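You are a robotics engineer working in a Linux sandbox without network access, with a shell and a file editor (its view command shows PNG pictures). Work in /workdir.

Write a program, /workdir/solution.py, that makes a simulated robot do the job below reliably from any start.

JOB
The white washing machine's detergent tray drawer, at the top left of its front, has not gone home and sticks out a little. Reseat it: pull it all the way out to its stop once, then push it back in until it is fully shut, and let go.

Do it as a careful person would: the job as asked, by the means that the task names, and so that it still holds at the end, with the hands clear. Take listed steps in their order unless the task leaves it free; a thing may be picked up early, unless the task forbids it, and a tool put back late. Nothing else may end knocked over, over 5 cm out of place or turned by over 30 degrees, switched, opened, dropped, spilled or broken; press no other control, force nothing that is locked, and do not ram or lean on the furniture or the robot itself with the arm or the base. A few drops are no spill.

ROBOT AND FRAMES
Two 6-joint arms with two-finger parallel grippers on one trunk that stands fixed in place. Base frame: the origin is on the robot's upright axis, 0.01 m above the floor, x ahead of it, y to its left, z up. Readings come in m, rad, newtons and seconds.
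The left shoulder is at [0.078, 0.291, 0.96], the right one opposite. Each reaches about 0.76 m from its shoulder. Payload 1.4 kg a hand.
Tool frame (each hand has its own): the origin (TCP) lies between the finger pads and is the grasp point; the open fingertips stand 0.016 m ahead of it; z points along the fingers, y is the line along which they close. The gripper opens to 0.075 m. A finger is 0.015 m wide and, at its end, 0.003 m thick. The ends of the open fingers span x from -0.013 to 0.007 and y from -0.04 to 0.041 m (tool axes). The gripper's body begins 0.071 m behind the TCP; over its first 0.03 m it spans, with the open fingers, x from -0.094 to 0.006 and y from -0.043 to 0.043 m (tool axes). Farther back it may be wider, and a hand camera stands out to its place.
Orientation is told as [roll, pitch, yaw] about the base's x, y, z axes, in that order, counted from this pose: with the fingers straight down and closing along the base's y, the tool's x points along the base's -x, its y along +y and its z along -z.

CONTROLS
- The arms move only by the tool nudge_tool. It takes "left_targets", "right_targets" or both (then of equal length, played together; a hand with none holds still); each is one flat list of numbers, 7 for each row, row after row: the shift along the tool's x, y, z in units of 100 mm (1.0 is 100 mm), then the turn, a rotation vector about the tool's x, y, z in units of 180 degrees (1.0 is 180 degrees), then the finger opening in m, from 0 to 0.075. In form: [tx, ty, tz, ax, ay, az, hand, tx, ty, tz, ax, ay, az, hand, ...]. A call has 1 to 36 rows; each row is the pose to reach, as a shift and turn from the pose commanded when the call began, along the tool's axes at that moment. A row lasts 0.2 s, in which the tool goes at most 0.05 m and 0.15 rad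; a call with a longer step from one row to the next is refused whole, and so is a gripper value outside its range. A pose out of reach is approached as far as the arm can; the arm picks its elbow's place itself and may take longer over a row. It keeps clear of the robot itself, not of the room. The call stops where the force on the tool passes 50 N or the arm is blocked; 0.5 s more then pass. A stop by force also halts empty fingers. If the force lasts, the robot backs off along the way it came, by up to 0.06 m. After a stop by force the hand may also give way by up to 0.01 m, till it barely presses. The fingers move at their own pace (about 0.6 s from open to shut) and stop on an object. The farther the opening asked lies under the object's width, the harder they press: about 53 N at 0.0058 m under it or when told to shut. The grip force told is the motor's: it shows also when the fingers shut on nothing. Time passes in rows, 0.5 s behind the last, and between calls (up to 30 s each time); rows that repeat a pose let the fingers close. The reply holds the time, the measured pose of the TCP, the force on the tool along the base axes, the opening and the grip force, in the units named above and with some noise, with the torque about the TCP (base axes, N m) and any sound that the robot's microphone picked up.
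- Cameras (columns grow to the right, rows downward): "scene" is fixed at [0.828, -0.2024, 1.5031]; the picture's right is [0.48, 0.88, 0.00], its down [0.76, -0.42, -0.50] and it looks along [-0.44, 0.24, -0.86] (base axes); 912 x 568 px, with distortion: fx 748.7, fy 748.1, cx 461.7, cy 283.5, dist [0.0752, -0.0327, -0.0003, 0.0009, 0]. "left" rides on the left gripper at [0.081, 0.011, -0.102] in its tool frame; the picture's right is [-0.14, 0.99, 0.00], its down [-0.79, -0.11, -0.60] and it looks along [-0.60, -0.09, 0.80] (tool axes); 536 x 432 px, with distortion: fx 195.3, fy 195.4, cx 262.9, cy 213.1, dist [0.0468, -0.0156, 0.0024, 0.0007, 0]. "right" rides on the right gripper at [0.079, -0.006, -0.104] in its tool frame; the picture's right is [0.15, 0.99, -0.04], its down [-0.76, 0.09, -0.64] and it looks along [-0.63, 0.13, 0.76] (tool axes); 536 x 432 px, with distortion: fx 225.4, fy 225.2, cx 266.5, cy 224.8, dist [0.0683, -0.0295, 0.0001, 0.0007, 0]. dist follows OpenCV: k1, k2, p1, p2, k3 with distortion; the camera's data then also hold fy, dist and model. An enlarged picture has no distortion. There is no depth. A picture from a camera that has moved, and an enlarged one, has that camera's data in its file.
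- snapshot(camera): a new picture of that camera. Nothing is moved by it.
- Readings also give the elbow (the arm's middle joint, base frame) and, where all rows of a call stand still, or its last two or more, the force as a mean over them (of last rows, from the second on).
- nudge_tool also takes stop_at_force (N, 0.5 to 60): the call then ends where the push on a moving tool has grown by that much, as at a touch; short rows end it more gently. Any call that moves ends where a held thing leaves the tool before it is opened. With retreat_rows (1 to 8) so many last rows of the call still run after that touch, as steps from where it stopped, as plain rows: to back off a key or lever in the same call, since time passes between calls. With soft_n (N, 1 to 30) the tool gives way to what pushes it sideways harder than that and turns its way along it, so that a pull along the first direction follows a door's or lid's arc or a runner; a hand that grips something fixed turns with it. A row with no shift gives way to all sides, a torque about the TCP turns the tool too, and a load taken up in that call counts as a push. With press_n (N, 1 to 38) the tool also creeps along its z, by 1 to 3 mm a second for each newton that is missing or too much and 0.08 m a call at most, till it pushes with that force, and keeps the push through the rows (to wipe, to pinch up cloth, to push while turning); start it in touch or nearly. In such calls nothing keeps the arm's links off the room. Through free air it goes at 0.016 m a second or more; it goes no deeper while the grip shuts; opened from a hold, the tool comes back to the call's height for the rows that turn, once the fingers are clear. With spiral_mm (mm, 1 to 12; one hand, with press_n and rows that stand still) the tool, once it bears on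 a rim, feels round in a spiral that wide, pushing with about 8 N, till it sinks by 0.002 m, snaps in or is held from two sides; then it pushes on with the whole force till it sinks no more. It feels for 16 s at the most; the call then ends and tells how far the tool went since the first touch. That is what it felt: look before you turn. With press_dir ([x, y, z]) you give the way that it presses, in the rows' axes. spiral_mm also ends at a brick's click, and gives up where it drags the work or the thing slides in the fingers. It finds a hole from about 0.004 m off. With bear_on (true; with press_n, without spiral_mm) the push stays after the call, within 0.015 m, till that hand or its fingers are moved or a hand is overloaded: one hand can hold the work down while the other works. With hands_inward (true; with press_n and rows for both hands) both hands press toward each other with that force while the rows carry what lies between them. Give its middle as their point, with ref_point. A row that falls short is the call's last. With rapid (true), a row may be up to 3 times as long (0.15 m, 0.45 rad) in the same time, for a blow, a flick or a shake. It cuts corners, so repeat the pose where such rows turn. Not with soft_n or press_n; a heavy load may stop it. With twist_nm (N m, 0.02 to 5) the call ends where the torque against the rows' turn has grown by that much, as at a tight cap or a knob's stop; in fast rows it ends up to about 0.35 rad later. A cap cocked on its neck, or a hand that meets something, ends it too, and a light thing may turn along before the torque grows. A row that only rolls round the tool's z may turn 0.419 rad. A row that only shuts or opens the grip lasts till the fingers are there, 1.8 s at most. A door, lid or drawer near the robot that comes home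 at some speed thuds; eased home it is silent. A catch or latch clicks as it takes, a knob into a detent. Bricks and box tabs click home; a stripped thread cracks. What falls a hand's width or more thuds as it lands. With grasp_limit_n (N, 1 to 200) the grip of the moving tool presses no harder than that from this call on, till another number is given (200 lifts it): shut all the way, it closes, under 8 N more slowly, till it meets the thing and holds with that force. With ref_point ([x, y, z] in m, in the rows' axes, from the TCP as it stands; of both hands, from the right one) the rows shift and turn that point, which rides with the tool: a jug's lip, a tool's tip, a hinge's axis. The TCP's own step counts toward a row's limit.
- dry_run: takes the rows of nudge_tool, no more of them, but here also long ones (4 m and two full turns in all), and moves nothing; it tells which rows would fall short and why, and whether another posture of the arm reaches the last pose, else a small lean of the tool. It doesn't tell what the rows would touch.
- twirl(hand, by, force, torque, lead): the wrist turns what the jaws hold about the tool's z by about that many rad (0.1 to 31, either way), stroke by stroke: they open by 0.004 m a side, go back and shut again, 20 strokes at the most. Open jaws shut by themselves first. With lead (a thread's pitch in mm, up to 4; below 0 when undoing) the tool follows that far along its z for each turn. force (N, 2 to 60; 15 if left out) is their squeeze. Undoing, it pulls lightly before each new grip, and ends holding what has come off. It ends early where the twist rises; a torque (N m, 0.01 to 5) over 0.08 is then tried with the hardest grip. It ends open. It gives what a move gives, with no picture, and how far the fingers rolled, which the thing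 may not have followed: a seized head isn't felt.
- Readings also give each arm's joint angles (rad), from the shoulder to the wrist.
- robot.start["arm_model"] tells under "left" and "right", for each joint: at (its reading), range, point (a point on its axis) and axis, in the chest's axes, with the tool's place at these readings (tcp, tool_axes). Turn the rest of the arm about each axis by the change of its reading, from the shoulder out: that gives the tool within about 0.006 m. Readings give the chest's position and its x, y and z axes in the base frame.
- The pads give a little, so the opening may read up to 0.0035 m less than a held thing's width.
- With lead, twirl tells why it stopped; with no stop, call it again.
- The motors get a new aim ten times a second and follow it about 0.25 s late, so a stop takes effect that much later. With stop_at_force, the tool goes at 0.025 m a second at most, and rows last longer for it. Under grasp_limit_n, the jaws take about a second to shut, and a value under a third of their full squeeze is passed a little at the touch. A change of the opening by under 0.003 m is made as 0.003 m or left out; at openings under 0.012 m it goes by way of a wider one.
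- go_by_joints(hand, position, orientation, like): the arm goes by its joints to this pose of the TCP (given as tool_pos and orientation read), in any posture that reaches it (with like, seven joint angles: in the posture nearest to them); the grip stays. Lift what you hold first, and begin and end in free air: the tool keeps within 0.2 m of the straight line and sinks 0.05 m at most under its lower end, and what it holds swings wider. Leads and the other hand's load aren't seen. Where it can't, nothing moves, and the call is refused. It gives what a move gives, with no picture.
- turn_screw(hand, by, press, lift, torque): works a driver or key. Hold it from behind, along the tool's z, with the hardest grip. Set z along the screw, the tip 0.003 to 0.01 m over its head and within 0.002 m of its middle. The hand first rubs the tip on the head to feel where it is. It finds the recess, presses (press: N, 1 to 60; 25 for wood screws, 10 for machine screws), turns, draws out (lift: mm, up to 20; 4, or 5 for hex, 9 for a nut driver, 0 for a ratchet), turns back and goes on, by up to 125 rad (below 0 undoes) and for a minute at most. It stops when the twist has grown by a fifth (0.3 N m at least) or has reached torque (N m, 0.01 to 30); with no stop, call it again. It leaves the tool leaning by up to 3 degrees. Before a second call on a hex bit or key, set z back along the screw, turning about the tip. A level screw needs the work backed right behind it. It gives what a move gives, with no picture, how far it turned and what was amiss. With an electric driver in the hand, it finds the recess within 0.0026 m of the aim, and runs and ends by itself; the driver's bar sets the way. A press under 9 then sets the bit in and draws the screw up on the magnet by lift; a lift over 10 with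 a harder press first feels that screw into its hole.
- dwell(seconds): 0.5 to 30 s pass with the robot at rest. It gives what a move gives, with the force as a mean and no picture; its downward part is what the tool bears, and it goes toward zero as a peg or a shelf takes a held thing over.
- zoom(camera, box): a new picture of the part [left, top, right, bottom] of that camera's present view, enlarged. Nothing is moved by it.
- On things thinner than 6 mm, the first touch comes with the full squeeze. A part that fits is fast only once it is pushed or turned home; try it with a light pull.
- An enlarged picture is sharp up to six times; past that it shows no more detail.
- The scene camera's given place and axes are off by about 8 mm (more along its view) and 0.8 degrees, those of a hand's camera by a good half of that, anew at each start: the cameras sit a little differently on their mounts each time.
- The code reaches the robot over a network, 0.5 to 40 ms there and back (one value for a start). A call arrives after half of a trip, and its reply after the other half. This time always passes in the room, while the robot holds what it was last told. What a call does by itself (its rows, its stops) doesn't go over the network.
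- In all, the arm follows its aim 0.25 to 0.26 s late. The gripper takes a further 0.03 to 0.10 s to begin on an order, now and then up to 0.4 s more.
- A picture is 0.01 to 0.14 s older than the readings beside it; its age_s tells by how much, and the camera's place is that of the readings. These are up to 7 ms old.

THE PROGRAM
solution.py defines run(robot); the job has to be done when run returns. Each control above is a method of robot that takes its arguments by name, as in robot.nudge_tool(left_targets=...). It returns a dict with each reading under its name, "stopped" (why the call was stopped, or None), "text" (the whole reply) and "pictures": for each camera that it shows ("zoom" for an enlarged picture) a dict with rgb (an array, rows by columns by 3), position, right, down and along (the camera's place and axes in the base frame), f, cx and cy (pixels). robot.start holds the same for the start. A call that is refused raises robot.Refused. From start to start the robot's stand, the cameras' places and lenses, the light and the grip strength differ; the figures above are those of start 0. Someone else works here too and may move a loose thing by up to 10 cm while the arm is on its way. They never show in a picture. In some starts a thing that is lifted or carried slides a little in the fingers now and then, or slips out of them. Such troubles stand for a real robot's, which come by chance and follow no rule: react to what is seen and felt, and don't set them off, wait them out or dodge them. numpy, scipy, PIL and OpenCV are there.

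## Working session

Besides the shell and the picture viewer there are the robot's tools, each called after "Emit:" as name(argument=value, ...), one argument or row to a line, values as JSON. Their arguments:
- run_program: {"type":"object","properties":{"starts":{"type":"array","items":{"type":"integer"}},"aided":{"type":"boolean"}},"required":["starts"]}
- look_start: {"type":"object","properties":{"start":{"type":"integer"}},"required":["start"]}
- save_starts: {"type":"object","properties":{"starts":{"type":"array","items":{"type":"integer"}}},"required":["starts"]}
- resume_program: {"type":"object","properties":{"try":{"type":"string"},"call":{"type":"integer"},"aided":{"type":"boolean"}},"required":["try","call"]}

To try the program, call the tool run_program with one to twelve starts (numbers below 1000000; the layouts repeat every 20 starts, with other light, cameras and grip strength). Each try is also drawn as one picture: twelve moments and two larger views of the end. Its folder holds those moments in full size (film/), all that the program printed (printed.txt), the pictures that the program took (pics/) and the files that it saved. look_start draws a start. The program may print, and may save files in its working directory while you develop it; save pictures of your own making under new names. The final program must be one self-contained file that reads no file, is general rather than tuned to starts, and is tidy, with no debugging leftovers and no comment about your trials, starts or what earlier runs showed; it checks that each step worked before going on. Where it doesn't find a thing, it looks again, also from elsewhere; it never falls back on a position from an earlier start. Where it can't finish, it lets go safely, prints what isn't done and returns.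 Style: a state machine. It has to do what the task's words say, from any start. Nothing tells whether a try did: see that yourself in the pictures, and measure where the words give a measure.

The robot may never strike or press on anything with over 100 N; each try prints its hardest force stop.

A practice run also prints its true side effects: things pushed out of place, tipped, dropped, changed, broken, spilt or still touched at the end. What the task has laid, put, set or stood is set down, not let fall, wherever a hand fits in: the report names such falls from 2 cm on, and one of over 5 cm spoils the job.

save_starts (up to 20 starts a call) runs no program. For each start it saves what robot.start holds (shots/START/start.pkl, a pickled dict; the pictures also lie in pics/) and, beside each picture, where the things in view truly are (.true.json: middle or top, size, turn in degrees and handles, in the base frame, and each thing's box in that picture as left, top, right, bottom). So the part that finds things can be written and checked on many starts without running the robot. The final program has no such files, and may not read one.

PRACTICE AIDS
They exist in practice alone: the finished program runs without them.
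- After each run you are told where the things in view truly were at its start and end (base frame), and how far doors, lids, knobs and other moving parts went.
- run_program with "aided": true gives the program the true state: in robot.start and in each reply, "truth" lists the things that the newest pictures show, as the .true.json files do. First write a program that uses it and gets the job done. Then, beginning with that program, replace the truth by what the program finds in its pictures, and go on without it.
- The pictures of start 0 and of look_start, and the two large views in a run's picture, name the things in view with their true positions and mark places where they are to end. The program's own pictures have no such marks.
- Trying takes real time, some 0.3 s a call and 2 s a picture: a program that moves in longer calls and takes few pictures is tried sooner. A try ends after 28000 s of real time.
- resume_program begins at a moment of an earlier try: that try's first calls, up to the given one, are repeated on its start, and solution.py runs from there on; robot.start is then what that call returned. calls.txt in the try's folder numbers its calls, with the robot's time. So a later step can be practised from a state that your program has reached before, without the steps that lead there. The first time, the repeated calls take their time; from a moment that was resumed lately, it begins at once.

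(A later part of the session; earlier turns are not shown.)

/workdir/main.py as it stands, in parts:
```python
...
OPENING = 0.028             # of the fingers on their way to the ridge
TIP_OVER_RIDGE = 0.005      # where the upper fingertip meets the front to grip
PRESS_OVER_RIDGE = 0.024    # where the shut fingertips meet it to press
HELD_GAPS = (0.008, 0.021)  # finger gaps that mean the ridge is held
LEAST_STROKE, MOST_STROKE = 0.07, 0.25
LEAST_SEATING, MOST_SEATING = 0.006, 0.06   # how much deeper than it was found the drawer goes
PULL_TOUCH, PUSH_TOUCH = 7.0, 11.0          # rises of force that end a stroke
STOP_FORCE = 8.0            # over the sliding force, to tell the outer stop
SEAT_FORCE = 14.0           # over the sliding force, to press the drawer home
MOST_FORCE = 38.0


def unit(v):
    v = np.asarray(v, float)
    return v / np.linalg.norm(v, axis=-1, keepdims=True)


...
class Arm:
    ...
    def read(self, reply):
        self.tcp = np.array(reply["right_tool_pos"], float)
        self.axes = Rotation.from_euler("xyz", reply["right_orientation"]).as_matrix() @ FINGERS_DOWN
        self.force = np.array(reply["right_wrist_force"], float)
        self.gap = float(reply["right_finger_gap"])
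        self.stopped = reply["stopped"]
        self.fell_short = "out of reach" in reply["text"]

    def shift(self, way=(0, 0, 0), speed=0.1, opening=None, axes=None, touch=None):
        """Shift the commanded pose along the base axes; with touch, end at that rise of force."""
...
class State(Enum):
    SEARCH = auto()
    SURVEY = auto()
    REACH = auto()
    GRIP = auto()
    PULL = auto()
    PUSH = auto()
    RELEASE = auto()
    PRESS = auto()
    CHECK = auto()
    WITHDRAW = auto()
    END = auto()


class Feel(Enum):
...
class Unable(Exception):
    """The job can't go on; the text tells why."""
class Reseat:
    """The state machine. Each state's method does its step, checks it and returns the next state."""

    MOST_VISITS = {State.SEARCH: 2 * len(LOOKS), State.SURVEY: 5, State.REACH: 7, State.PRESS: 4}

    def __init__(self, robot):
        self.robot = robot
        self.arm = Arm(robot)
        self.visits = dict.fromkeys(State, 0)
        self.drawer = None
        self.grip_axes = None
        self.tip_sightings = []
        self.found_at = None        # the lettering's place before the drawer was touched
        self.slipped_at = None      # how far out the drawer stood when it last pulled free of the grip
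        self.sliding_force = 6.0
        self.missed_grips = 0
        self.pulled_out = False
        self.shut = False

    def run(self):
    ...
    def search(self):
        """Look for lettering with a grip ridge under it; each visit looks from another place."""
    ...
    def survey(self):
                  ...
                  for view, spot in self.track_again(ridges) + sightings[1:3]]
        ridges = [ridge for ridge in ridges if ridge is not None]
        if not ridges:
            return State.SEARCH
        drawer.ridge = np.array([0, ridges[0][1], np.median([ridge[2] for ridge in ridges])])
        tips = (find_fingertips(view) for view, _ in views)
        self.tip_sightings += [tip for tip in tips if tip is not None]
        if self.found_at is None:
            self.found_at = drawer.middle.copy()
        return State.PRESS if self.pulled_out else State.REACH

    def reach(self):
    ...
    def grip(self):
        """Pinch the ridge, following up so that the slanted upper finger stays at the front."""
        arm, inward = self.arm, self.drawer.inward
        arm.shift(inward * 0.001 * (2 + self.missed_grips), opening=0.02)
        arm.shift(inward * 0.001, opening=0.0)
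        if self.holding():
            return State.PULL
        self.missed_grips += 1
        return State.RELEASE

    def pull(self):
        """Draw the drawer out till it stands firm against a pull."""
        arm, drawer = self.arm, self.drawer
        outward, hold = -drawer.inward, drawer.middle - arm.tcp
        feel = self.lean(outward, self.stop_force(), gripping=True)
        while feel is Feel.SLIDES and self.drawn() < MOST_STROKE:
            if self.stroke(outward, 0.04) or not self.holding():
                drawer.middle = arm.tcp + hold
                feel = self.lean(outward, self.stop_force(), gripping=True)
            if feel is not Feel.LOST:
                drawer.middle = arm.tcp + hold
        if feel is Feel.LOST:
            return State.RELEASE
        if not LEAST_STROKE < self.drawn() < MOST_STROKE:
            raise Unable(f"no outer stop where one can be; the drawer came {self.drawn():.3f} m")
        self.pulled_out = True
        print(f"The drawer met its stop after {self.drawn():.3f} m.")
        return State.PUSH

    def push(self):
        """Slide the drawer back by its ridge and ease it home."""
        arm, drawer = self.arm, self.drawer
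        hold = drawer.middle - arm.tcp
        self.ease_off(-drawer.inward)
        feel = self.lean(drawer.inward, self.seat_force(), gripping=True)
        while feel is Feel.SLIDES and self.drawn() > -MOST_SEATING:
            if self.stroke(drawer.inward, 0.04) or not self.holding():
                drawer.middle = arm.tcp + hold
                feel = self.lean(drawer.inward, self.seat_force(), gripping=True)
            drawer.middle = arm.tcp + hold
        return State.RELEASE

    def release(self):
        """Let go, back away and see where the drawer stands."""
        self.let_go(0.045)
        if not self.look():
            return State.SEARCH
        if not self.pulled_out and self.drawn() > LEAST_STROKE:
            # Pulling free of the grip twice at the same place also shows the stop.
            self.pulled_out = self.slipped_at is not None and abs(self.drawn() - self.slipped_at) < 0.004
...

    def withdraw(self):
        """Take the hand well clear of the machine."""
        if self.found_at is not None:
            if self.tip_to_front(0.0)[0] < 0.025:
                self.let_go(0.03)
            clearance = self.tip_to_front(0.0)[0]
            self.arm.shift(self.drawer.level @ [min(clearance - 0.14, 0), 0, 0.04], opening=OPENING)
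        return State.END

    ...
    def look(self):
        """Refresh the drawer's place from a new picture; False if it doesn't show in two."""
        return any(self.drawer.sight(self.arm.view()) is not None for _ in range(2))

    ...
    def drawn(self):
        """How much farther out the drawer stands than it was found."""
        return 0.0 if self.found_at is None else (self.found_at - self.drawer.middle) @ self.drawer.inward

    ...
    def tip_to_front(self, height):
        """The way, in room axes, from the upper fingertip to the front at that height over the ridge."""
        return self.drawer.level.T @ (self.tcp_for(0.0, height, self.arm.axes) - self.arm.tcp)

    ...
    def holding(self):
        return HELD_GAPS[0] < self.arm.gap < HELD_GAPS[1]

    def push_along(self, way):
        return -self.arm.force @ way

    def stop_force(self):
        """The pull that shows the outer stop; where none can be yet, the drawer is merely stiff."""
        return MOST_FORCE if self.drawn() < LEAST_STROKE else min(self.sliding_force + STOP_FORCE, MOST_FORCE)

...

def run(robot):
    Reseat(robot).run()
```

View /workdir/tmp_ends.png

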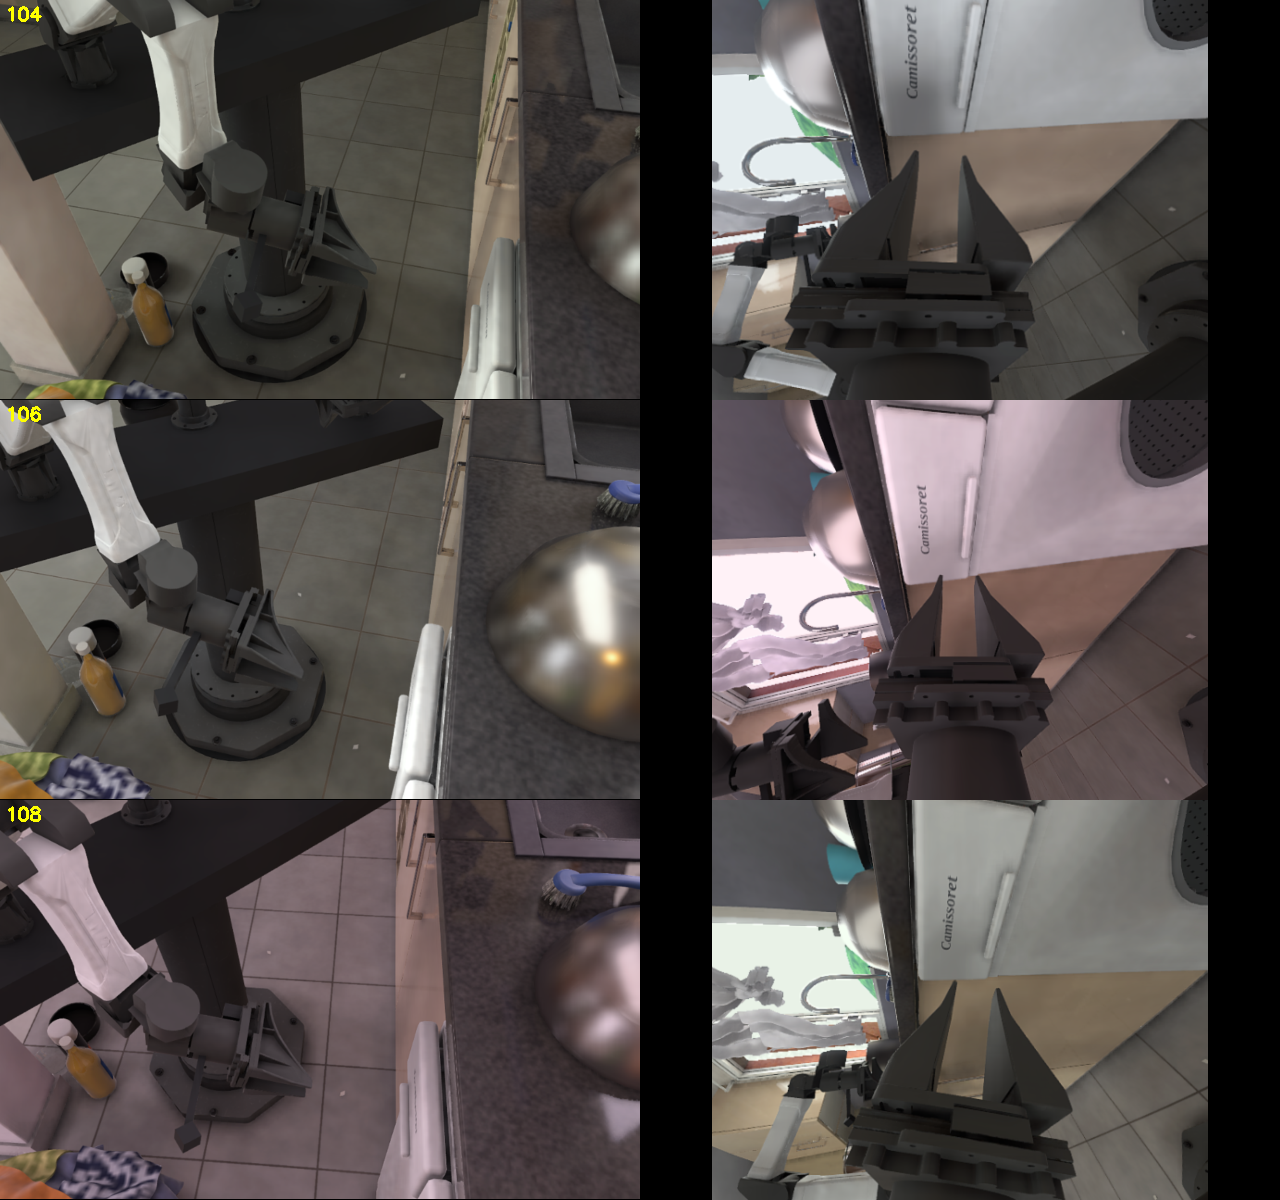

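```bash
cd /workdir && cp main.py main_v2.py && python - <<'EOF'
s = open('main.py').read()
def rep(a, b):
    global s
    assert s.count(a) == 1, a
    s = s.replace(a, b)
def between(a, b, new):
    global s
    i, j = s.index(a), s.index(b)
    assert s.count(a) == 1 and s.count(b) == 1 and i < j
    s = s[:i] + new + s[j:]

between('PRESS_OVER_RIDGE = ', '\n\ndef unit', '''HELD_GAPS = (0.008, 0.021)  # finger gaps that mean the ridge is held
LEAST_STROKE, MOST_STROKE = 0.07, 0.25      # how much farther out than it was found the drawer comes
LEAST_SEATING, MOST_SEATING = 0.006, 0.06   # how much deeper than it was found it goes
STROKE = 0.04               # slid in one call
PULL_TOUCH, PUSH_TOUCH = 7.0, 11.0          # rises of force that end a stroke
STOP_FORCE = 8.0            # over the sliding force, to tell the outer stop
MOST_FORCE = 38.0           # along the runner: more than a catch takes
MOST_LOAD = 43.0            # in all directions together: short of the robot's own force stop
''')
rep('State.REACH: 7, State.PRESS: 4}', 'State.REACH: 9}')
rep('    PRESS = auto()\n', '')
rep('''        self.sliding_force = 6.0
''', '''        self.seated_at = None       # and when it had just been pressed home
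        self.sliding_force = 6.0
''')
rep('''            self.found_at = drawer.middle.copy()
        return State.PRESS if self.pulled_out else State.REACH
''', '''            self.found_at = drawer.middle.copy()
        return State.REACH if self.seated_at is None else State.CHECK
''')
rep('''        if self.holding():
            return State.PULL
''', '''        if self.holding():
            return State.PUSH if self.pulled_out else State.PULL
''')
between('    def pull(self):', '    def withdraw(self):', '''    def pull(self):
        """Draw the drawer out till it stands firm against a pull."""
        if self.slide(-self.drawer.inward) is Feel.LOST:
            return State.RELEASE
        if self.drawn() < LEAST_STROKE:
            raise Unable(f"the drawer sticks after {self.drawn():.3f} m")
        self.pulled_out = True
        print(f"The drawer met its stop after {self.drawn():.3f} m.")
        return State.PUSH

    def push(self):
        """Slide the drawer back by its ridge and press it through its catch."""
        if self.slide(self.drawer.inward) is Feel.FIRM:
            self.ease_off(self.drawer.inward)
            self.look()
            self.seated_at = self.drawn()
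        return State.RELEASE

    def release(self):
        """Let go, back away and see where the drawer stands."""
        self.let_go(0.045)
        if not self.look():
            return State.SEARCH
        if not self.pulled_out and self.drawn() > LEAST_STROKE:
            # Pulling free of the grip twice at the same place also shows the stop.
            self.pulled_out = self.slipped_at is not None and abs(self.drawn() - self.slipped_at) < 0.004
            self.slipped_at = self.drawn()
        return State.REACH if self.seated_at is None else State.CHECK

    def check(self):
        """See that the drawer stands deeper than it was found, and has stayed where it was pressed."""
        if self.drawn() > min(self.seated_at + 0.002, -LEAST_SEATING):
            self.seated_at = None
            return State.REACH
        self.shut = True
        print(f"The drawer is home, {-self.drawn():.3f} m deeper than it was found.")
        return State.WITHDRAW

''')
between('    def stop_force(self):', '\n\ndef run(robot)', '''    def slide(self, way):
        """Move the held drawer that way till it stands firm or the ridge is lost."""
        arm, drawer = self.arm, self.drawer
        hold = drawer.middle - arm.tcp
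        pulling = way @ drawer.inward < 0
        feel, halted = Feel.SLIDES, True
        while feel is Feel.SLIDES:
            if not -MOST_SEATING < self.drawn() < MOST_STROKE:
                raise Unable("what is held moves farther than the drawer can")
            if halted:
                near_stop = pulling and self.drawn() > LEAST_STROKE
                force = min(self.sliding_force + STOP_FORCE, MOST_FORCE) if near_stop else MOST_FORCE
                feel, halted = self.lean(way, force), False
            else:
                halted = self.stroke(way, PULL_TOUCH if pulling else PUSH_TOUCH)
            drawer.middle = arm.tcp + hold
        return feel

    def stroke(self, way, touch):
        """Slide on slowly; True if something held the hand up or the ridge left it."""
        arm = self.arm
        start = arm.tcp
        arm.shift(way * STROKE, speed=0.015, touch=touch)
        return bool(arm.stopped) or (arm.tcp - start) @ way < STROKE - 0.004 or not self.holding()

    def lean(self, way, force):
        """Build up force in small steps till it is reached, the hand moves on or the ridge is lost."""
        arm = self.arm
        start = arm.tcp
        for _ in range(30):
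            load = np.linalg.norm(arm.force)
            if not self.holding():
                break
            if self.push_along(way) >= force or load >= MOST_LOAD:
                return Feel.FIRM
            if (arm.tcp - start) @ way > 0.008:
                self.sliding_force = self.push_along(way)
                return Feel.SLIDES
            arm.shift(way * np.clip((MOST_LOAD - load) * 0.00017, 0.0008, 0.003))
            if arm.fell_short:
                break
        return Feel.LOST

    def ease_off(self, way):
        """Take the commanded pose back till the hand hardly pushes that way any more."""
        for _ in range(15):
            excess = self.push_along(way) - 4
            if excess < 0:
                return
            self.arm.shift(-way * np.clip(excess * 0.0002, 0.001, 0.004), speed=0.03)

    def let_go(self, clearance):
        """Unload the hand, open it and back straight away from the front."""
        arm, inward = self.arm, self.drawer.inward
        if self.holding():
            self.ease_off(-inward)
            self.ease_off(inward)
            arm.shift(opening=arm.gap + 0.006)
            arm.shift(-0.004 * inward, opening=OPENING)
        arm.shift(inward * min(self.tip_to_front(0.0)[0] - clearance, -0.015), speed=0.04)
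        arm.shift(opening=OPENING)
''')
open('main.py', 'w').write(s)
EOF
cat main.py devlog.py > solution.py && python -c "import solution" && grep -n "PRESS\|SEAT_FORCE" main.py
```

```text
(no output)
```

Emit:
run_program(
  starts=[106,107,108,110,111,112,113,114,115,116,117,118],
  aided=true,
)

```text
start 106: the program ran to its end; ended at 98 s after 77 calls; force stops 0; side effects: none; picture: runs/012_start106/film.png
truly, at the start (base frame, m): 
truly, at the end (base frame, m): 
The drawer met its stop after 0.144 m.
The drawer is home, 0.020 m deeper than it was found.
Done: the drawer was pulled out to its stop and is shut.

start 107: the program ran to its end; ended at 314 s after 307 calls; force stops 4, the hardest at 50 N; side effects: none; picture: runs/012_start107/film.png
truly, at the start (base frame, m): detergent drawer middle [0.752, -0.003, 0.735], slid to 0.0191 (shut 0.0, open 0.143); dish brush middle [0.698, 0.345, 0.857], turned -152.0 degrees
truly, at the end (base frame, m): detergent drawer middle [0.765, 0.012, 0.735], slid to 0.0 (shut 0.0, open 0.143); steel mixing bowl middle [0.792, 0.174, 0.889], turned -94.0 degrees; dish brush middle [0.698, 0.345, 0.857], turned -152.0 degrees
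truly, parts that move: detergent drawer slides from 0 (shut) to 143 (open) mm: 19.1 at the start, -0 to 142.9 on the way, 0 at the end; washing machine programme dial turns from 0 (shut) to 300 (open) degrees: -0 at the start, -0 to -0 on the way, -0 at the end; right sink cupboard door turns from 0 (shut) to 88 (open) degrees: 0 at the start, 0 to 0 on the way, 0 at the end
The drawer met its stop after 0.130 m.
Giving up: the step 'reach' failed again and again
Not done: the drawer has not been shut.

start 108: the program ran to its end; ended at 164 s after 143 calls; force stops 3, the hardest at 50 N; side effects: none; picture: runs/012_start108/film.png
truly, at the start (base frame, m): detergent drawer middle [0.682, -0.012, 0.809], slid to 0.0207 (shut 0.0, open 0.156); dish brush middle [0.662, 0.379, 0.942], turned -131.0 degrees
truly, at the end (base frame, m): detergent drawer middle [0.697, 0.003, 0.809], slid to 0.0 (shut 0.0, open 0.156); washing machine programme dial middle [0.825, -0.217, 0.815], turned to 0.0 degrees (shut 0.0, open 300.0); dish brush middle [0.662, 0.379, 0.942], turned -131.0 degrees
truly, parts that move: detergent drawer slides from 0 (shut) to 156 (open) mm: 20.7 at the start, 0 to 155.5 on the way, 0 at the end; washing machine programme dial turns from 0 (shut) to 300 (open) degrees: 0 at the start, 0 to 0 on the way, 0 at the end
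The drawer met its stop after 0.143 m.
The drawer is home, 0.020 m deeper than it was found.
Done: the drawer was pulled out to its stop and is shut.

start 110: the program ran to its end; ended at 112 s after 87 calls; force stops 1, the hardest at 50 N; side effects: none; picture: runs/012_start110/film.png
truly, at the start (base frame, m): detergent drawer middle [0.674, 0.032, 0.832], slid to 0.0214 (shut 0.0, open 0.161)
truly, at the end (base frame, m): detergent drawer middle [0.688, 0.048, 0.832], slid to 0.0001 (shut 0.0, open 0.161); steel mixing bowl middle [0.709, 0.25, 1.005], turned -105.0 degrees
truly, parts that move: detergent drawer slides from 0 (shut) to 161 (open) mm: 21.4 at the start, 0 to 160.5 on the way, 0.1 at the end; washing machine programme dial turns from 0 (shut) to 300 (open) degrees: 0 at the start, 0 to 0 on the way, 0 at the end
The drawer met its stop after 0.146 m.
The drawer is home, 0.021 m deeper than it was found.
Done: the drawer was pulled out to its stop and is shut.

start 111: the program ran to its end; ended at 103 s after 80 calls; force stops 1, the hardest at 50 N; side effects: none; picture: runs/012_start111/film.png
truly, at the start (base frame, m): detergent drawer middle [0.733, -0.08, 0.8], slid to 0.0207 (shut 0.0, open 0.155)
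truly, at the end (base frame, m): detergent drawer middle [0.749, -0.067, 0.8], slid to 0.0 (shut 0.0, open 0.155); washing machine programme dial middle [0.859, -0.296, 0.805], turned to 0.0 degrees (shut 0.0, open 300.0); steel mixing bowl middle [0.804, 0.115, 0.967], turned -131.0 degrees; washing machine power key middle [0.966, -0.416, 0.779], slid to -0.0 (shut 0.0, open 0.003)
truly, parts that move: detergent drawer slides from 0 (shut) to 155 (open) mm: 20.7 at the start, -0 to 155.3 on the way, 0 at the end; washing machine programme dial turns from 0 (shut) to 300 (open) degrees: 0 at the start, 0 to 0 on the way, 0 at the end; washing machine power key slides from 0 (shut) to 3 (open) mm: -0 at the start, -0 to -0 on the way, -0 at the end
The drawer met its stop after 0.140 m.
The drawer is home, 0.020 m deeper than it was found.
Done: the drawer was pulled out to its stop and is shut.

start 112: the program ran to its end; ended at 230 s after 211 calls; force stops 5, the hardest at 50 N; side effects: none; picture: runs/012_start112/film.png
truly, at the start (base frame, m): detergent drawer middle [0.706, -0.073, 0.738], slid to 0.0192 (shut 0.0, open 0.144); dish brush middle [0.695, 0.292, 0.862], turned -153.0 degrees; steel mixing bowl middle [0.755, 0.075, 0.894], turned -174.0 degrees
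truly, at the end (base frame, m): detergent drawer middle [0.721, -0.061, 0.738], slid to 0.0001 (shut 0.0, open 0.144); steel mixing bowl middle [0.755, 0.075, 0.894], turned -174.0 degrees; dish brush middle [0.695, 0.292, 0.862], turned -153.0 degrees; sponge middle [0.966, -0.277, 0.859]; right sink cupboard door middle [0.517, 0.211, 0.446], turned to 0.0 degrees (shut 0.0, open 88.0)
truly, parts that move: detergent drawer slides from 0 (shut) to 144 (open) mm: 19.2 at the start, -0 to 144.3 on the way, 0.1 at the end; washing machine programme dial turns from 0 (shut) to 300 (open) degrees: -0 at the start, -0 to -0 on the way, -0 at the end; right sink cupboard door turns from 0 (shut) to 88 (open) degrees: 0 at the start, 0 to 0 on the way, 0 at the end
The drawer met its stop after 0.132 m.
Giving up: the step 'reach' failed again and again
Not done: the drawer has not been shut.

start 113: the program ran to its end; ended at 102 s after 82 calls; force stops 0; side effects: none; picture: runs/012_start113/film.png
truly, at the start (base frame, m): detergent drawer middle [0.677, 0.006, 0.826], slid to 0.0211 (shut 0.0, open 0.158)
truly, at the end (base frame, m): 
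truly, parts that move: detergent drawer slides from 0 (shut) to 158 (open) mm: 21.1 at the start, 21.1 to 21.1 on the way, 21.1 at the end; washing machine programme dial turns from 0 (shut) to 300 (open) degrees: 0 at the start, 0 to 0 on the way, 0 at the end
The drawer met its stop after 0.144 m.
The drawer is home, 0.021 m deeper than it was found.
Done: the drawer was pulled out to its stop and is shut.

start 114: the program ran to its end; ended at 100 s after 78 calls; force stops 0; side effects: none; picture: runs/012_start114/film.png
truly, at the start (base frame, m): detergent drawer middle [0.655, 0.052, 0.836], slid to 0.0213 (shut 0.0, open 0.16); dish brush middle [0.573, 0.441, 0.973], turned -127.0 degrees
truly, at the end (base frame, m): detergent drawer middle [0.669, 0.067, 0.836], slid to 0.0 (shut 0.0, open 0.16); dish brush middle [0.573, 0.441, 0.973], turned -127.0 degrees; sponge middle [0.939, -0.098, 0.969]; steel mixing bowl middle [0.71, 0.269, 1.008], turned -151.0 degrees
truly, parts that move: detergent drawer slides from 0 (shut) to 160 (open) mm: 21.3 at the start, 0 to 159.8 on the way, 0 at the end; washing machine programme dial turns from 0 (shut) to 300 (open) degrees: 0 at the start, 0 to 0 on the way, 0 at the end
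The drawer met its stop after 0.145 m.
The drawer is home, 0.021 m deeper than it was found.
Done: the drawer was pulled out to its stop and is shut.

start 115: the program ran to its end; ended at 175 s after 157 calls; force stops 3, the hardest at 50 N; side effects: none; picture: runs/012_start115/film.png
truly, at the start (base frame, m): detergent drawer middle [0.684, -0.036, 0.741], slid to 0.0193 (shut 0.0, open 0.145); dish brush middle [0.639, 0.36, 0.864], turned -140.0 degrees; steel mixing bowl middle [0.728, 0.184, 0.897], turned -136.0 degrees; right sink cupboard door middle [0.46, 0.221, 0.448], turned to 0.0 degrees (shut 0.0, open 88.0)
truly, at the end (base frame, m): detergent drawer middle [0.698, -0.023, 0.741], slid to 0.0 (shut 0.0, open 0.145); washing machine programme dial middle [0.823, -0.223, 0.746], turned to -0.0 degrees (shut 0.0, open 300.0); dish brush middle [0.639, 0.36, 0.864], turned -140.0 degrees; steel mixing bowl middle [0.728, 0.184, 0.897], turned -136.0 degrees; right sink cupboard door middle [0.46, 0.221, 0.448], turned to 0.0 degrees (shut 0.0, open 88.0); sponge middle [0.966, -0.111, 0.861]
truly, parts that move: detergent drawer slides from 0 (shut) to 145 (open) mm: 19.3 at the start, -0 to 144.5 on the way, 0 at the end; right sink cupboard door turns from 0 (shut) to 88 (open) degrees: 0 at the start, 0 to 0 on the way, 0 at the end; washing machine programme dial turns from 0 (shut) to 300 (open) degrees: -0 at the start, -0 to -0 on the way, -0 at the end
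The drawer met its stop after 0.133 m.
The drawer is home, 0.019 m deeper than it was found.
Done: the drawer was pulled out to its stop and is shut.

start 116: the program ran to its end; ended at 103 s after 82 calls; force stops 0; side effects: none; picture: runs/012_start116/film.png
truly, at the start (base frame, m): detergent drawer middle [0.694, -0.096, 0.739], slid to 0.0191 (shut 0.0, open 0.144)
truly, at the end (base frame, m): detergent drawer middle [0.709, -0.084, 0.739], slid to 0.0 (shut 0.0, open 0.144); washing machine programme dial middle [0.805, -0.299, 0.744], turned to -0.0 degrees (shut 0.0, open 300.0); sponge middle [0.919, -0.229, 0.858]; steel mixing bowl middle [0.8, 0.064, 0.893], turned 163.0 degrees; washing machine power key middle [0.901, -0.412, 0.719], slid to -0.0 (shut 0.0, open 0.003)
truly, parts that move: detergent drawer slides from 0 (shut) to 144 (open) mm: 19.1 at the start, -0 to 143.6 on the way, 0 at the end; washing machine programme dial turns from 0 (shut) to 300 (open) degrees: -0 at the start, -0 to -0 on the way, -0 at the end; washing machine power key slides from 0 (shut) to 3 (open) mm: -0 at the start, -0 to -0 on the way, -0 at the end; washing machine start key slides from 0 (shut) to 3 (open) mm: -0 at the start, -0 to -0 on the way, -0 at the end; right sink cupboard door turns from 0 (shut) to 88 (open) degrees: 0 at the start, 0 to 0 on the way, 0 at the end
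The drawer met its stop after 0.132 m.
The drawer is home, 0.019 m deeper than it was found.
Done: the drawer was pulled out to its stop and is shut.

start 117: the program ran to its end; ended at 105 s after 83 calls; force stops 0; side effects: none; picture: runs/012_start117/film.png
truly, at the start (base frame, m): detergent drawer middle [0.651, 0.015, 0.801], slid to 0.0207 (shut 0.0, open 0.155); dish brush middle [0.605, 0.382, 0.933], turned -114.0 degrees
truly, at the end (base frame, m): detergent drawer middle [0.665, 0.03, 0.801], slid to 0.0001 (shut 0.0, open 0.155); washing machine programme dial middle [0.795, -0.188, 0.806], turned to 0.0 degrees (shut 0.0, open 300.0); dish brush middle [0.605, 0.382, 0.933], turned -114.0 degrees; steel mixing bowl middle [0.724, 0.225, 0.967], turned -92.0 degrees
truly, parts that move: detergent drawer slides from 0 (shut) to 155 (open) mm: 20.7 at the start, 0 to 154.9 on the way, 0.1 at the end; washing machine programme dial turns from 0 (shut) to 300 (open) degrees: 0 at the start, 0 to 0 on the way, 0 at the end
The drawer met its stop after 0.140 m.
The drawer is home, 0.020 m deeper than it was found.
Done: the drawer was pulled out to its stop and is shut.

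start 118: the program ran to its end; ended at 102 s after 81 calls; force stops 1, the hardest at 50 N; side effects: none; picture: runs/012_start118/film.png
truly, at the start (base frame, m): detergent drawer middle [0.649, 0.046, 0.802], slid to 0.0209 (shut 0.0, open 0.156); dish brush middle [0.638, 0.485, 0.936], turned -128.0 degrees; sugar jar middle [0.77, 0.509, 0.967], turned -51.0 degrees; kitchen tap lever middle [0.695, 0.767, 0.993], turned to -0.0 degrees (shut 0.0, open 40.0); steel mixing bowl middle [0.69, 0.205, 0.971], turned -161.0 degrees
truly, at the end (base frame, m): detergent drawer middle [0.663, 0.061, 0.802], slid to 0.0002 (shut 0.0, open 0.156); dish brush middle [0.638, 0.485, 0.936], turned -128.0 degrees; steel mixing bowl middle [0.69, 0.205, 0.971], turned -161.0 degrees; kitchen tap lever middle [0.695, 0.767, 0.993], turned to -0.0 degrees (shut 0.0, open 40.0)
truly, parts that move: detergent drawer slides from 0 (shut) to 156 (open) mm: 20.9 at the start, -0 to 156.4 on the way, 0.2 at the end; kitchen tap lever turns from 0 (shut) to 40 (open) degrees: -0 at the start, -0 to -0 on the way, -0 at the end; washing machine programme dial turns from 0 (shut) to 300 (open) degrees: 0 at the start, 0 to 0 on the way, 0 at the end
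The drawer met its stop after 0.143 m.
The drawer is home, 0.021 m deeper than it was found.
Done: the drawer was pulled out to its stop and is shut.
```

```bash
cd /workdir && for s in 107 112 110 108; do echo "#### $s"; awk '/== push/{p=1} p' runs/012_start$s/dev.txt | awk '/changed by a/{q=1} q' | head -27 | cut -c1-130; done
```

```text
#### 107
  t 77.1 cmd [40.  0.  0.] pos [ -9.6  -9.2 -50. ] F [11.9 -6.3 -2.1] gap 13.0 0.0016 the force on the tool changed by as  
  t 78.2 cmd [ 3. -0.  0.] pos [ -9.7  -9.4 -50.9] F [-5.2  2.2  1.2] gap 13.0 0.0017   
  t 79.4 cmd [ 3. -0.  0.] pos [ -8.6  -9.1 -51.1] F [-17.2   8.5   7.6] gap 13.0 0.0011   
  t 80.5 cmd [ 3. -0.  0.] pos [ -7.3  -9.3 -51.8] F [-29.8  15.1  13.1] gap 13.0 -0.0   
  t 81.6 cmd [1.2 0.  0. ] pos [ -7.2  -9.4 -51.9] F [-31.7  14.9  13. ] gap 13.0 -0.0   
  t 82.5 cmd [ 1. -0.  0.] pos [ -7.7  -9.6 -50.9] F [ 0.3 -0.4  0.3] gap 12.7 0.0 the force on the tool passed its li  
  t 83.6 cmd [ 3. -0.  0.] pos [ -7.6  -9.5 -51.7] F [-17.    8.5   6.1] gap 12.7 -0.0   
  t 84.6 cmd [ 3. -0.  0.] pos [ -7.9  -9.6 -51.2] F [ 0.5 -0.4  0.3] gap 12.7 0.0 the force on the tool passed its li  
  t 85.7 cmd [ 3. -0.  0.] pos [ -7.6  -9.7 -52. ] F [-17.9   9.3   8. ] gap 12.7 -0.0   
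  t 86.8 cmd [ 3. -0.  0.] pos [ -6.6 -10.1 -52.5] F [-30.4  15.5  13.7] gap 12.5 -0.0   
  t 87.8 cmd [ 1.1 -0.   0. ] pos [ -7.8  -9.9 -51.7] F [ 0.7 -1.  -1. ] gap 12.2 0.0 the force on the tool passed its li  
  t 89.0 cmd [ 3. -0.  0.] pos [ -7.1 -10.1 -52.4] F [-21.3  11.   10.1] gap 12.2 -0.0   
  t 90.1 cmd [ 2.9 -0.   0. ] pos [ -6.9 -10.2 -52.7] F [-24.3  12.6  10.8] gap 12.2 -0.0   
  t 91.2 cmd [ 2.3 -0.   0. ] pos [ -6.6 -10.2 -52.9] F [-28.   14.3  10.6] gap 12.2 -0.0   
  t 92.1 cmd [1.7 0.  0. ] pos [ -7.4 -10.  -52.3] F [ 1.3 -1.6  0.1] gap 12.0 0.0 the force on the tool passed its li  
  t 93.2 cmd [ 3. -0.  0.] pos [ -7.5 -10.8 -53.4] F [-18.1  10.3   7.9] gap 12.0 -0.0   
  t 94.4 cmd [ 3. -0.  0.] pos [ -7.1 -11.  -53.3] F [-13.6   5.5   2.3] gap 11.7 -0.0   
  t 95.5 cmd [ 3. -0.  0.] pos [ -6.5 -10.9 -54. ] F [-27.4  12.3  10. ] gap 11.7 -0.0   
  t 96.6 cmd [1.9 0.  0. ] pos [ -6.2 -10.9 -53.9] F [-24.7  11.2   6.5] gap 11.7 -0.0   
  t 97.8 cmd [ 2.6 -0.   0. ] pos [ -5.8 -11.  -54.1] F [-24.4   9.1   3.9] gap 11.7 -0.0   
  t 98.9 cmd [ 2.8 -0.   0. ] pos [ -6.3 -10.5 -54.2] F [-23.8   8.    1.9] gap 11.7 -0.0   
  t 99.6 cmd [ 3. -0.  0.] pos [ -6.3 -10.5 -54.2] F [-23.6   7.4   2. ] gap 11.7 -0.0  SHORT out of reach, approached as far as t
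right joints allow a turn about the tool's z o 
== release
  t 100.7 cmd [-3.9  0.   0. ] pos [ -5.5 -11.  -53.4] F [-9.   0.5 -0.1] gap 11.7 -0.0   
  t 101.8 cmd [-1.  0.  0.] pos [ -5.5 -11.  -53.2] F [-5.3 -1.3 -0.8] gap 11.7 -0.0   
  t 103.0 cmd [-1.  0.  0.] pos [ -5.6 -11.1 -53.2] F [-7.   0.1  0. ] gap 11.7 -0.0   
#### 112
  t 76.6 cmd [40. -0.  0.] pos [ -9.3  -2.7 -51.2] F [ 3.1 -1.4  0.1] gap 13.6 0.0017 the force on the tool changed by as  
  t 77.7 cmd [3. 0. 0.] pos [ -8.7  -2.1 -52. ] F [-6.2  1.   1.8] gap 13.6 0.0017   
  t 78.8 cmd [3. 0. 0.] pos [ -8.2  -2.2 -52.4] F [-11.9   4.4   6.8] gap 13.6 0.0016   
  t 79.9 cmd [3. 0. 0.] pos [ -6.6  -2.3 -52.3] F [-14.8   4.6   6.1] gap 13.6 -0.0   thud
  t 81.0 cmd [3. 0. 0.] pos [ -5.8  -2.4 -52.9] F [-26.9   8.3  13.8] gap 13.4 -0.0   
  t 82.1 cmd [ 2. -0.  0.] pos [ -5.6  -2.5 -53.2] F [-29.2  10.   15. ] gap 13.2 -0.0   
  t 83.2 cmd [1.5 0.  0. ] pos [ -5.4  -2.5 -53.4] F [-32.3  11.4  15.4] gap 13.2 -0.0   
  t 84.3 cmd [ 0.9 -0.   0. ] pos [ -5.4  -2.9 -53.7] F [-35.3  12.3  16.4] gap 13.2 -0.0   
  t 85.5 cmd [ 0.8 -0.   0. ] pos [ -5.4  -2.9 -53.7] F [-35.1  11.9  16.4] gap 13.2 -0.0   
  t 86.3 cmd [ 0.8 -0.   0. ] pos [ -6.5  -2.4 -51.6] F [-2.7  1.5  0.4] gap 13.2 0.0 the force on the tool passed its li  
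  t 87.4 cmd [3. 0. 0.] pos [ -6.1  -2.7 -52.7] F [-15.7   5.8   7.1] gap 13.2 -0.0   
  t 88.5 cmd [3. 0. 0.] pos [ -5.6  -2.7 -53.3] F [-23.    8.7  11.8] gap 13.2 -0.0   
  t 89.7 cmd [2.7 0.  0. ] pos [ -5.2  -2.8 -53.8] F [-29.   10.6  14. ] gap 13.2 -0.0   
  t 90.8 cmd [ 1.5 -0.   0. ] pos [ -5.1  -3.  -54.1] F [-32.4  11.4  15.5] gap 13.2 -0.0   
  t 91.9 cmd [ 0.9 -0.   0. ] pos [ -5.   -3.1 -54.3] F [-33.1  11.7  16.2] gap 13.2 -0.0   
  t 93.0 cmd [ 0.8 -0.   0. ] pos [ -4.9  -3.1 -54.4] F [-33.6  11.7  15.5] gap 13.2 -0.0   
  t 94.1 cmd [ 0.8 -0.   0. ] pos [ -4.8  -3.1 -54.5] F [-36.6  12.5  16.5] gap 13.2 -0.0   
  t 95.1 cmd [ 0.8 -0.   0. ] pos [ -5.9  -2.7 -52.5] F [-3.8  1.4  1.2] gap 13.0 0.0 the force on the tool passed its li  
  t 96.2 cmd [3. 0. 0.] pos [ -5.6  -3.  -53.4] F [-14.7   5.7   8.1] gap 13.0 -0.0   
  t 97.3 cmd [3. 0. 0.] pos [ -5.3  -2.9 -53.7] F [-19.6   7.5   9.8] gap 13.0 -0.0   
  t 98.5 cmd [3. 0. 0.] pos [ -4.7  -3.  -54.2] F [-26.2   9.5  13.1] gap 12.8 -0.0   
  t 99.6 cmd [2.1 0.  0. ] pos [ -4.4  -3.1 -54.6] F [-31.4  10.6  14.5] gap 12.8 -0.0   
  t 100.7 cmd [1.2 0.  0. ] pos [ -4.   -3.1 -55.1] F [-32.7  11.1  15.2] gap 12.8 -0.0   
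  t 101.8 cmd [ 0.9 -0.   0. ] pos [ -4.   -3.1 -55. ] F [-33.8  11.1  14.3] gap 12.8 -0.0   
  t 102.9 cmd [ 0.8 -0.   0. ] pos [ -3.8  -3.1 -55.3] F [-34.7  12.4  15.7] gap 12.8 -0.0   
  t 104.0 cmd [ 0.8 -0.   0. ] pos [ -3.8  -3.1 -55.3] F [-35.6  12.5  16. ] gap 12.8 -0.0   
  t 104.8 cmd [ 0.8 -0.   0. ] pos [ -5.2  -3.1 -53.6] F [-3.2  1.4  1.2] gap 12.6 0.0 the force on the tool passed its li  
#### 110
  t 81.0 cmd [40. -0.  0.] pos [  1.9   1.4 -61.6] F [-0.1 -0.5  0.7] gap 14.6 0.0  the force on the tool changed by a  thud
  t 82.2 cmd [ 3. -0.  0.] pos [  2.1   1.6 -61.9] F [-6.4  2.   1.8] gap 14.6 0.0   
  t 83.3 cmd [ 3. -0.  0.] pos [  2.3   1.3 -62.1] F [-14.5   5.6   4.6] gap 14.6 -0.0   
  t 84.4 cmd [ 3. -0.  0.] pos [  2.6   1.3 -62.3] F [-20.8   7.6   7.3] gap 14.6 -0.0   
  t 85.6 cmd [ 3. -0.  0.] pos [  2.8   1.3 -62.6] F [-27.1   9.3   8.4] gap 14.6 -0.0   
  t 86.7 cmd [2.2 0.  0. ] pos [  3.3   1.4 -63.1] F [-33.7  11.9  12.3] gap 14.6 -0.0   
  t 87.8 cmd [ 0.9 -0.   0. ] pos [  3.3   1.4 -63.1] F [-34.3  13.1  12.5] gap 14.6 -0.0   
  t 89.0 cmd [0.8 0.  0. ] pos [  3.4   1.4 -63.2] F [-36.8  14.9  12.9] gap 14.6 -0.0   
  t 89.9 cmd [0.8 0.  0. ] pos [  2.    1.3 -61.5] F [-0.8  0.7 -1. ] gap 14.6 0.0 the force on the tool passed its li  
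  t 91.1 cmd [ 3. -0.  0.] pos [  2.1   1.3 -62. ] F [-9.6  3.6  2.4] gap 14.6 0.0001   
  t 92.2 cmd [ 3. -0.  0.] pos [  2.6   1.1 -62.5] F [-19.    7.9   7.1] gap 14.6 -0.0   
  t 93.3 cmd [ 3. -0.  0.] pos [  2.8   1.2 -62.6] F [-26.5  11.4   9.6] gap 14.6 -0.0   
  t 94.5 cmd [ 2.1 -0.   0. ] pos [  3.1   1.2 -62.8] F [-32.6  13.2  11.4] gap 14.6 -0.0   
  t 95.6 cmd [1. 0. 0.] pos [  3.1   1.2 -62.8] F [-32.6  13.2  12.2] gap 14.6 -0.0   
  t 96.8 cmd [ 1. -0.  0.] pos [  3.2   1.2 -62.9] F [-33.5  13.8  12. ] gap 14.6 -0.0   
  t 97.9 cmd [ 0.8 -0.   0. ] pos [  3.4   1.1 -63. ] F [-37.9  16.   14.4] gap 14.6 -0.0   
  t 99.0 cmd [-4.  0.  0.] pos [  3.    1.1 -62.8] F [-29.5  11.6  10.2] gap 14.6 -0.0   
  t 100.2 cmd [-4.  0.  0.] pos [  2.6   1.1 -62.3] F [-18.    7.    6.5] gap 14.6 -0.0   
  t 101.3 cmd [-2.8  0.   0. ] pos [  2.4   1.1 -62.2] F [-14.7   5.7   4. ] gap 14.6 -0.0   
  t 102.5 cmd [-2.1 -0.   0. ] pos [  2.3   1.2 -62.2] F [-7.3  3.3  2.2] gap 14.6 -0.0   
  t 103.6 cmd [-1.  0.  0.] pos [  2.1   1.3 -62.1] F [-3.9  1.7  1.4] gap 14.6 -0.0   
     look True tip [1.5 0.7 5.1] drawn -21.7
== release
  t 104.9 cmd [0. 0. 0.] pos [  1.1   0.5 -63.9] F [-2.6  0.6  0.7] gap 20.4 -0.0   
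  t 106.0 cmd [-4.  0.  0.] pos [ -0.6   0.8 -67.2] F [ 2.8 -1.9 -2. ] gap 27.4 0.0   
  t 108.1 cmd [-42.4  -0.    0. ] pos [-44.5   4.1 -74.5] F [ 2.5 -1.7 -3.4] gap 27.4 0.0001   
  t 109.3 cmd [0. 0. 0.] pos [-44.6   4.2 -74.5] F [ 3.8 -1.2 -3.6] gap 27.4 0.0001   
#### 108
  t 78.1 cmd [40.  0.  0.] pos [  4.8  -4.  -58.8] F [-2.5  0.8  2.2] gap 14.4  the force on the tool changed by a  
  t 79.2 cmd [ 3. -0.  0.] pos [  4.8  -3.8 -58.9] F [-7.1  1.6  2.6] gap 14.4   
  t 80.3 cmd [ 3. -0.  0.] pos [  5.4  -3.9 -59. ] F [-14.4   4.2   5.3] gap 14.4   
  t 81.5 cmd [ 3. -0.  0.] pos [  6.1  -3.7 -59.4] F [-20.    5.8   8.4] gap 14.4   
  t 82.6 cmd [ 3. -0.  0.] pos [  6.8  -3.8 -59.6] F [-24.5   8.4   9.6] gap 14.4   
  t 83.7 cmd [ 2.6 -0.   0. ] pos [  8.6  -3.8 -59.4] F [-25.6   9.1   9.7] gap 14.4   thud
  t 84.8 cmd [ 2.4 -0.   0. ] pos [  9.   -3.8 -59.6] F [-32.2  10.6  13. ] gap 14.4   
  t 85.9 cmd [ 1.1 -0.   0. ] pos [  9.1  -3.8 -59.6] F [-33.7  11.3  14.6] gap 14.4   
  t 87.0 cmd [0.8 0.  0. ] pos [  9.1  -3.8 -59.6] F [-36.9  12.7  14.3] gap 14.4   
  t 87.9 cmd [0.8 0.  0. ] pos [  8.3  -3.6 -58.4] F [ 0.2 -0.1 -0.3] gap 14.4 the force on the tool passed its li  
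  t 89.0 cmd [ 3. -0.  0.] pos [  8.2  -4.1 -59. ] F [-9.2  3.3  2. ] gap 14.4   
  t 90.2 cmd [ 3. -0.  0.] pos [  8.4  -4.  -59.1] F [-16.8   5.2   5.3] gap 14.4   
  t 91.3 cmd [ 3. -0.  0.] pos [  8.5  -4.  -59.2] F [-21.    7.4   7.8] gap 14.4   
  t 92.4 cmd [ 3. -0.  0.] pos [  8.7  -4.  -59.5] F [-30.   11.1  12.1] gap 14.4   
  t 93.5 cmd [1.5 0.  0. ] pos [  8.9  -4.  -59.5] F [-29.9  10.9  11.3] gap 14.4   
  t 94.6 cmd [1.6 0.  0. ] pos [  9.   -4.  -59.7] F [-37.1  13.   13.7] gap 14.4   
  t 95.6 cmd [0.8 0.  0. ] pos [  8.1  -3.9 -58.5] F [-0.8  0.5 -0.3] gap 14.4 the force on the tool passed its li  
  t 96.7 cmd [ 3. -0.  0.] pos [  8.3  -4.  -58.9] F [-8.6  3.8  2.8] gap 14.4   
  t 97.8 cmd [ 3. -0.  0.] pos [  8.5  -3.9 -59. ] F [-14.1   4.7   4.8] gap 14.4   
  t 98.9 cmd [ 3. -0.  0.] pos [  8.5  -3.8 -59.3] F [-21.5   8.1   8.5] gap 14.4   
  t 100.0 cmd [ 3. -0.  0.] pos [  8.8  -3.8 -59.6] F [-31.2  11.4  12.7] gap 14.4   
  t 101.2 cmd [ 1.3 -0.   0. ] pos [  8.8  -3.8 -59.6] F [-32.2  11.6  12.8] gap 14.4   
  t 102.3 cmd [1.1 0.  0. ] pos [  8.8  -3.8 -59.7] F [-35.9  13.1  14.6] gap 14.4   
  t 103.4 cmd [0.8 0.  0. ] pos [  8.8  -3.9 -59.7] F [-36.3  13.2  16. ] gap 14.4   
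  t 104.5 cmd [0.8 0.  0. ] pos [  8.   -3.7 -58.6] F [ 1.3 -0.4  0.5] gap 14.4 the force on the tool passed its li  
  t 105.6 cmd [ 3. -0.  0.] pos [  8.1  -3.9 -59.1] F [-8.3  3.   2.7] gap 14.4   
  t 106.8 cmd [ 3. -0.  0.] pos [  8.3  -3.8 -59.3] F [-15.9   5.5   6. ] gap 14.4   
```

```bash
cd /workdir && cat > seat.py <<'EOF'
import re,sys,glob
for f in sorted(glob.glob(f'runs/{sys.argv[1]}_start*/dev.txt')):
    L=open(f).read().split('== push')[1].split('\n')
    out=[];on=False
    for l in L:
        m=re.search(r'cmd \[\s*(\S+).*pos \[\s*(\S+).*F \[\s*(\S+).*gap (\S+) ?(\S*)',l)
        if l.startswith('=='): break
        if not m: continue
        c,p,F=map(float,m.groups()[:3])
        if c>30: out=[];on=True;p0=p
        if on and c<0: break
        tr=m.group(5); tr='%.1f'%(float(tr)*1e3) if re.match(r'-?\d',tr) else '?'
        if on: out.append('%.1f@%d(%s)%s'%(p-p0,-F,tr,'T' if 'thud' in l else 'C' if 'click' in l else ''))
        if 'passed its' in l: out[-1]='STOP';break
    print(f.split('/')[1][9:],' '.join(out))
EOF
python seat.py 012; python seat.py 011; grep -h -o "thud.*\|click.*" runs/01*/dev.txt | sort | uniq -c
```

```text
106 0.0@0(?) 0.1@7(?) 0.8@16(?) 1.4@24(?) 3.7@25(?)T 4.0@33(?) 4.0@35(?) 4.1@38(?)
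107 0.0@-11(1.6) -0.1@5(1.7) 1.0@17(1.1) 2.3@29(-0.0) 2.4@31(-0.0) STOP
108 0.0@2(?) 0.0@7(?) 0.6@14(?) 1.3@20(?) 2.0@24(?) 3.8@25(?)T 4.2@32(?) 4.3@33(?) 4.3@36(?) STOP
110 0.0@0(0.0)T 0.2@6(0.0) 0.4@14(-0.0) 0.7@20(-0.0) 0.9@27(-0.0) 1.4@33(-0.0) 1.4@34(-0.0) 1.5@36(-0.0) STOP
111 0.0@0(3.6) 0.1@5(3.7) 0.5@12(3.5) 1.8@19(2.8) 2.4@26(2.2) 4.9@28(-0.0)T 5.2@37(-0.0) STOP
112 0.0@-3(1.7) 0.6@6(1.7) 1.1@11(1.6) 2.7@14(-0.0)T 3.5@26(-0.0) 3.7@29(-0.0) 3.9@32(-0.0) 3.9@35(-0.0) 3.9@35(-0.0) STOP
113 0.0@0(?) 0.0@5(?) 0.4@14(?) 0.9@16(?) 1.8@23(?) 3.5@24(?)T 4.2@32(?) 4.2@36(?) 4.4@38(?)
114 0.0@-1(0.0)T 0.3@7(-0.0) 0.6@14(-0.0) 0.8@24(-0.0) 0.9@30(-0.0) 1.2@35(-0.0) 1.2@35(-0.0) 1.2@38(-0.0) 1.3@40(-0.0)
115 0.0@0(3.7) 0.0@7(3.7) 0.8@14(3.1) 1.6@20(2.4) 2.5@23(1.5) 4.1@28(-0.0) 4.1@32(-0.0) 4.2@34(-0.0) STOP
116 0.0@-2(1.6) 0.1@4(1.6) 0.4@12(1.5) 1.4@13(0.3) 1.9@21(-0.0) 2.0@27(-0.0) 2.3@31(-0.0) 2.4@34(-0.0) 2.4@36(-0.0) 2.4@36(-0.0)
117 0.0@0(0.0)T 0.3@7(0.0) 0.4@13(-0.0) 0.8@20(-0.0) 1.0@25(-0.0) 1.4@34(-0.0) 1.5@36(-0.0) 1.5@36(-0.0) 1.5@38(-0.0)
118 STOP
100 0.0@1(3.4) 0.3@8(3.4) 1.1@15(2.9) 2.2@21(2.0)
101 0.0@-3(1.8) 0.3@4(1.8) 0.8@9(1.7) 2.2@13(0.3) 2.9@21(-0.0)
102 0.0@-2(0.8)T 0.0@1(0.8) 0.2@8(0.8) 0.9@12(0.0) 1.2@18(-0.0) 1.4@25(-0.0)
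103 0.0@0(2.9) 0.4@9(2.9) 2.0@13(1.7) 4.0@20(-0.0)T 4.6@26(-0.0)
104 0.0@1(?) 0.0@6(?) 1.0@11(?) 1.5@15(?) 3.9@18(?)T 4.1@24(?)
105 0.0@1(?) 0.8@9(?) 1.3@18(?) 2.9@22(?)
106 0.0@2(?) 0.0@7(?) 0.4@15(?) 1.3@23(?)
107 0.0@-4(3.2) 0.3@14(2.7) 2.4@16(0.7)T 3.6@29(-0.0)
108 0.0@0(?) 0.1@4(?) 0.4@13(?) 1.0@16(?) 1.8@23(?)
109 0.0@0(3.4) 0.1@7(3.5) 1.1@16(2.9) 2.1@23(2.0)
     15 thud
```

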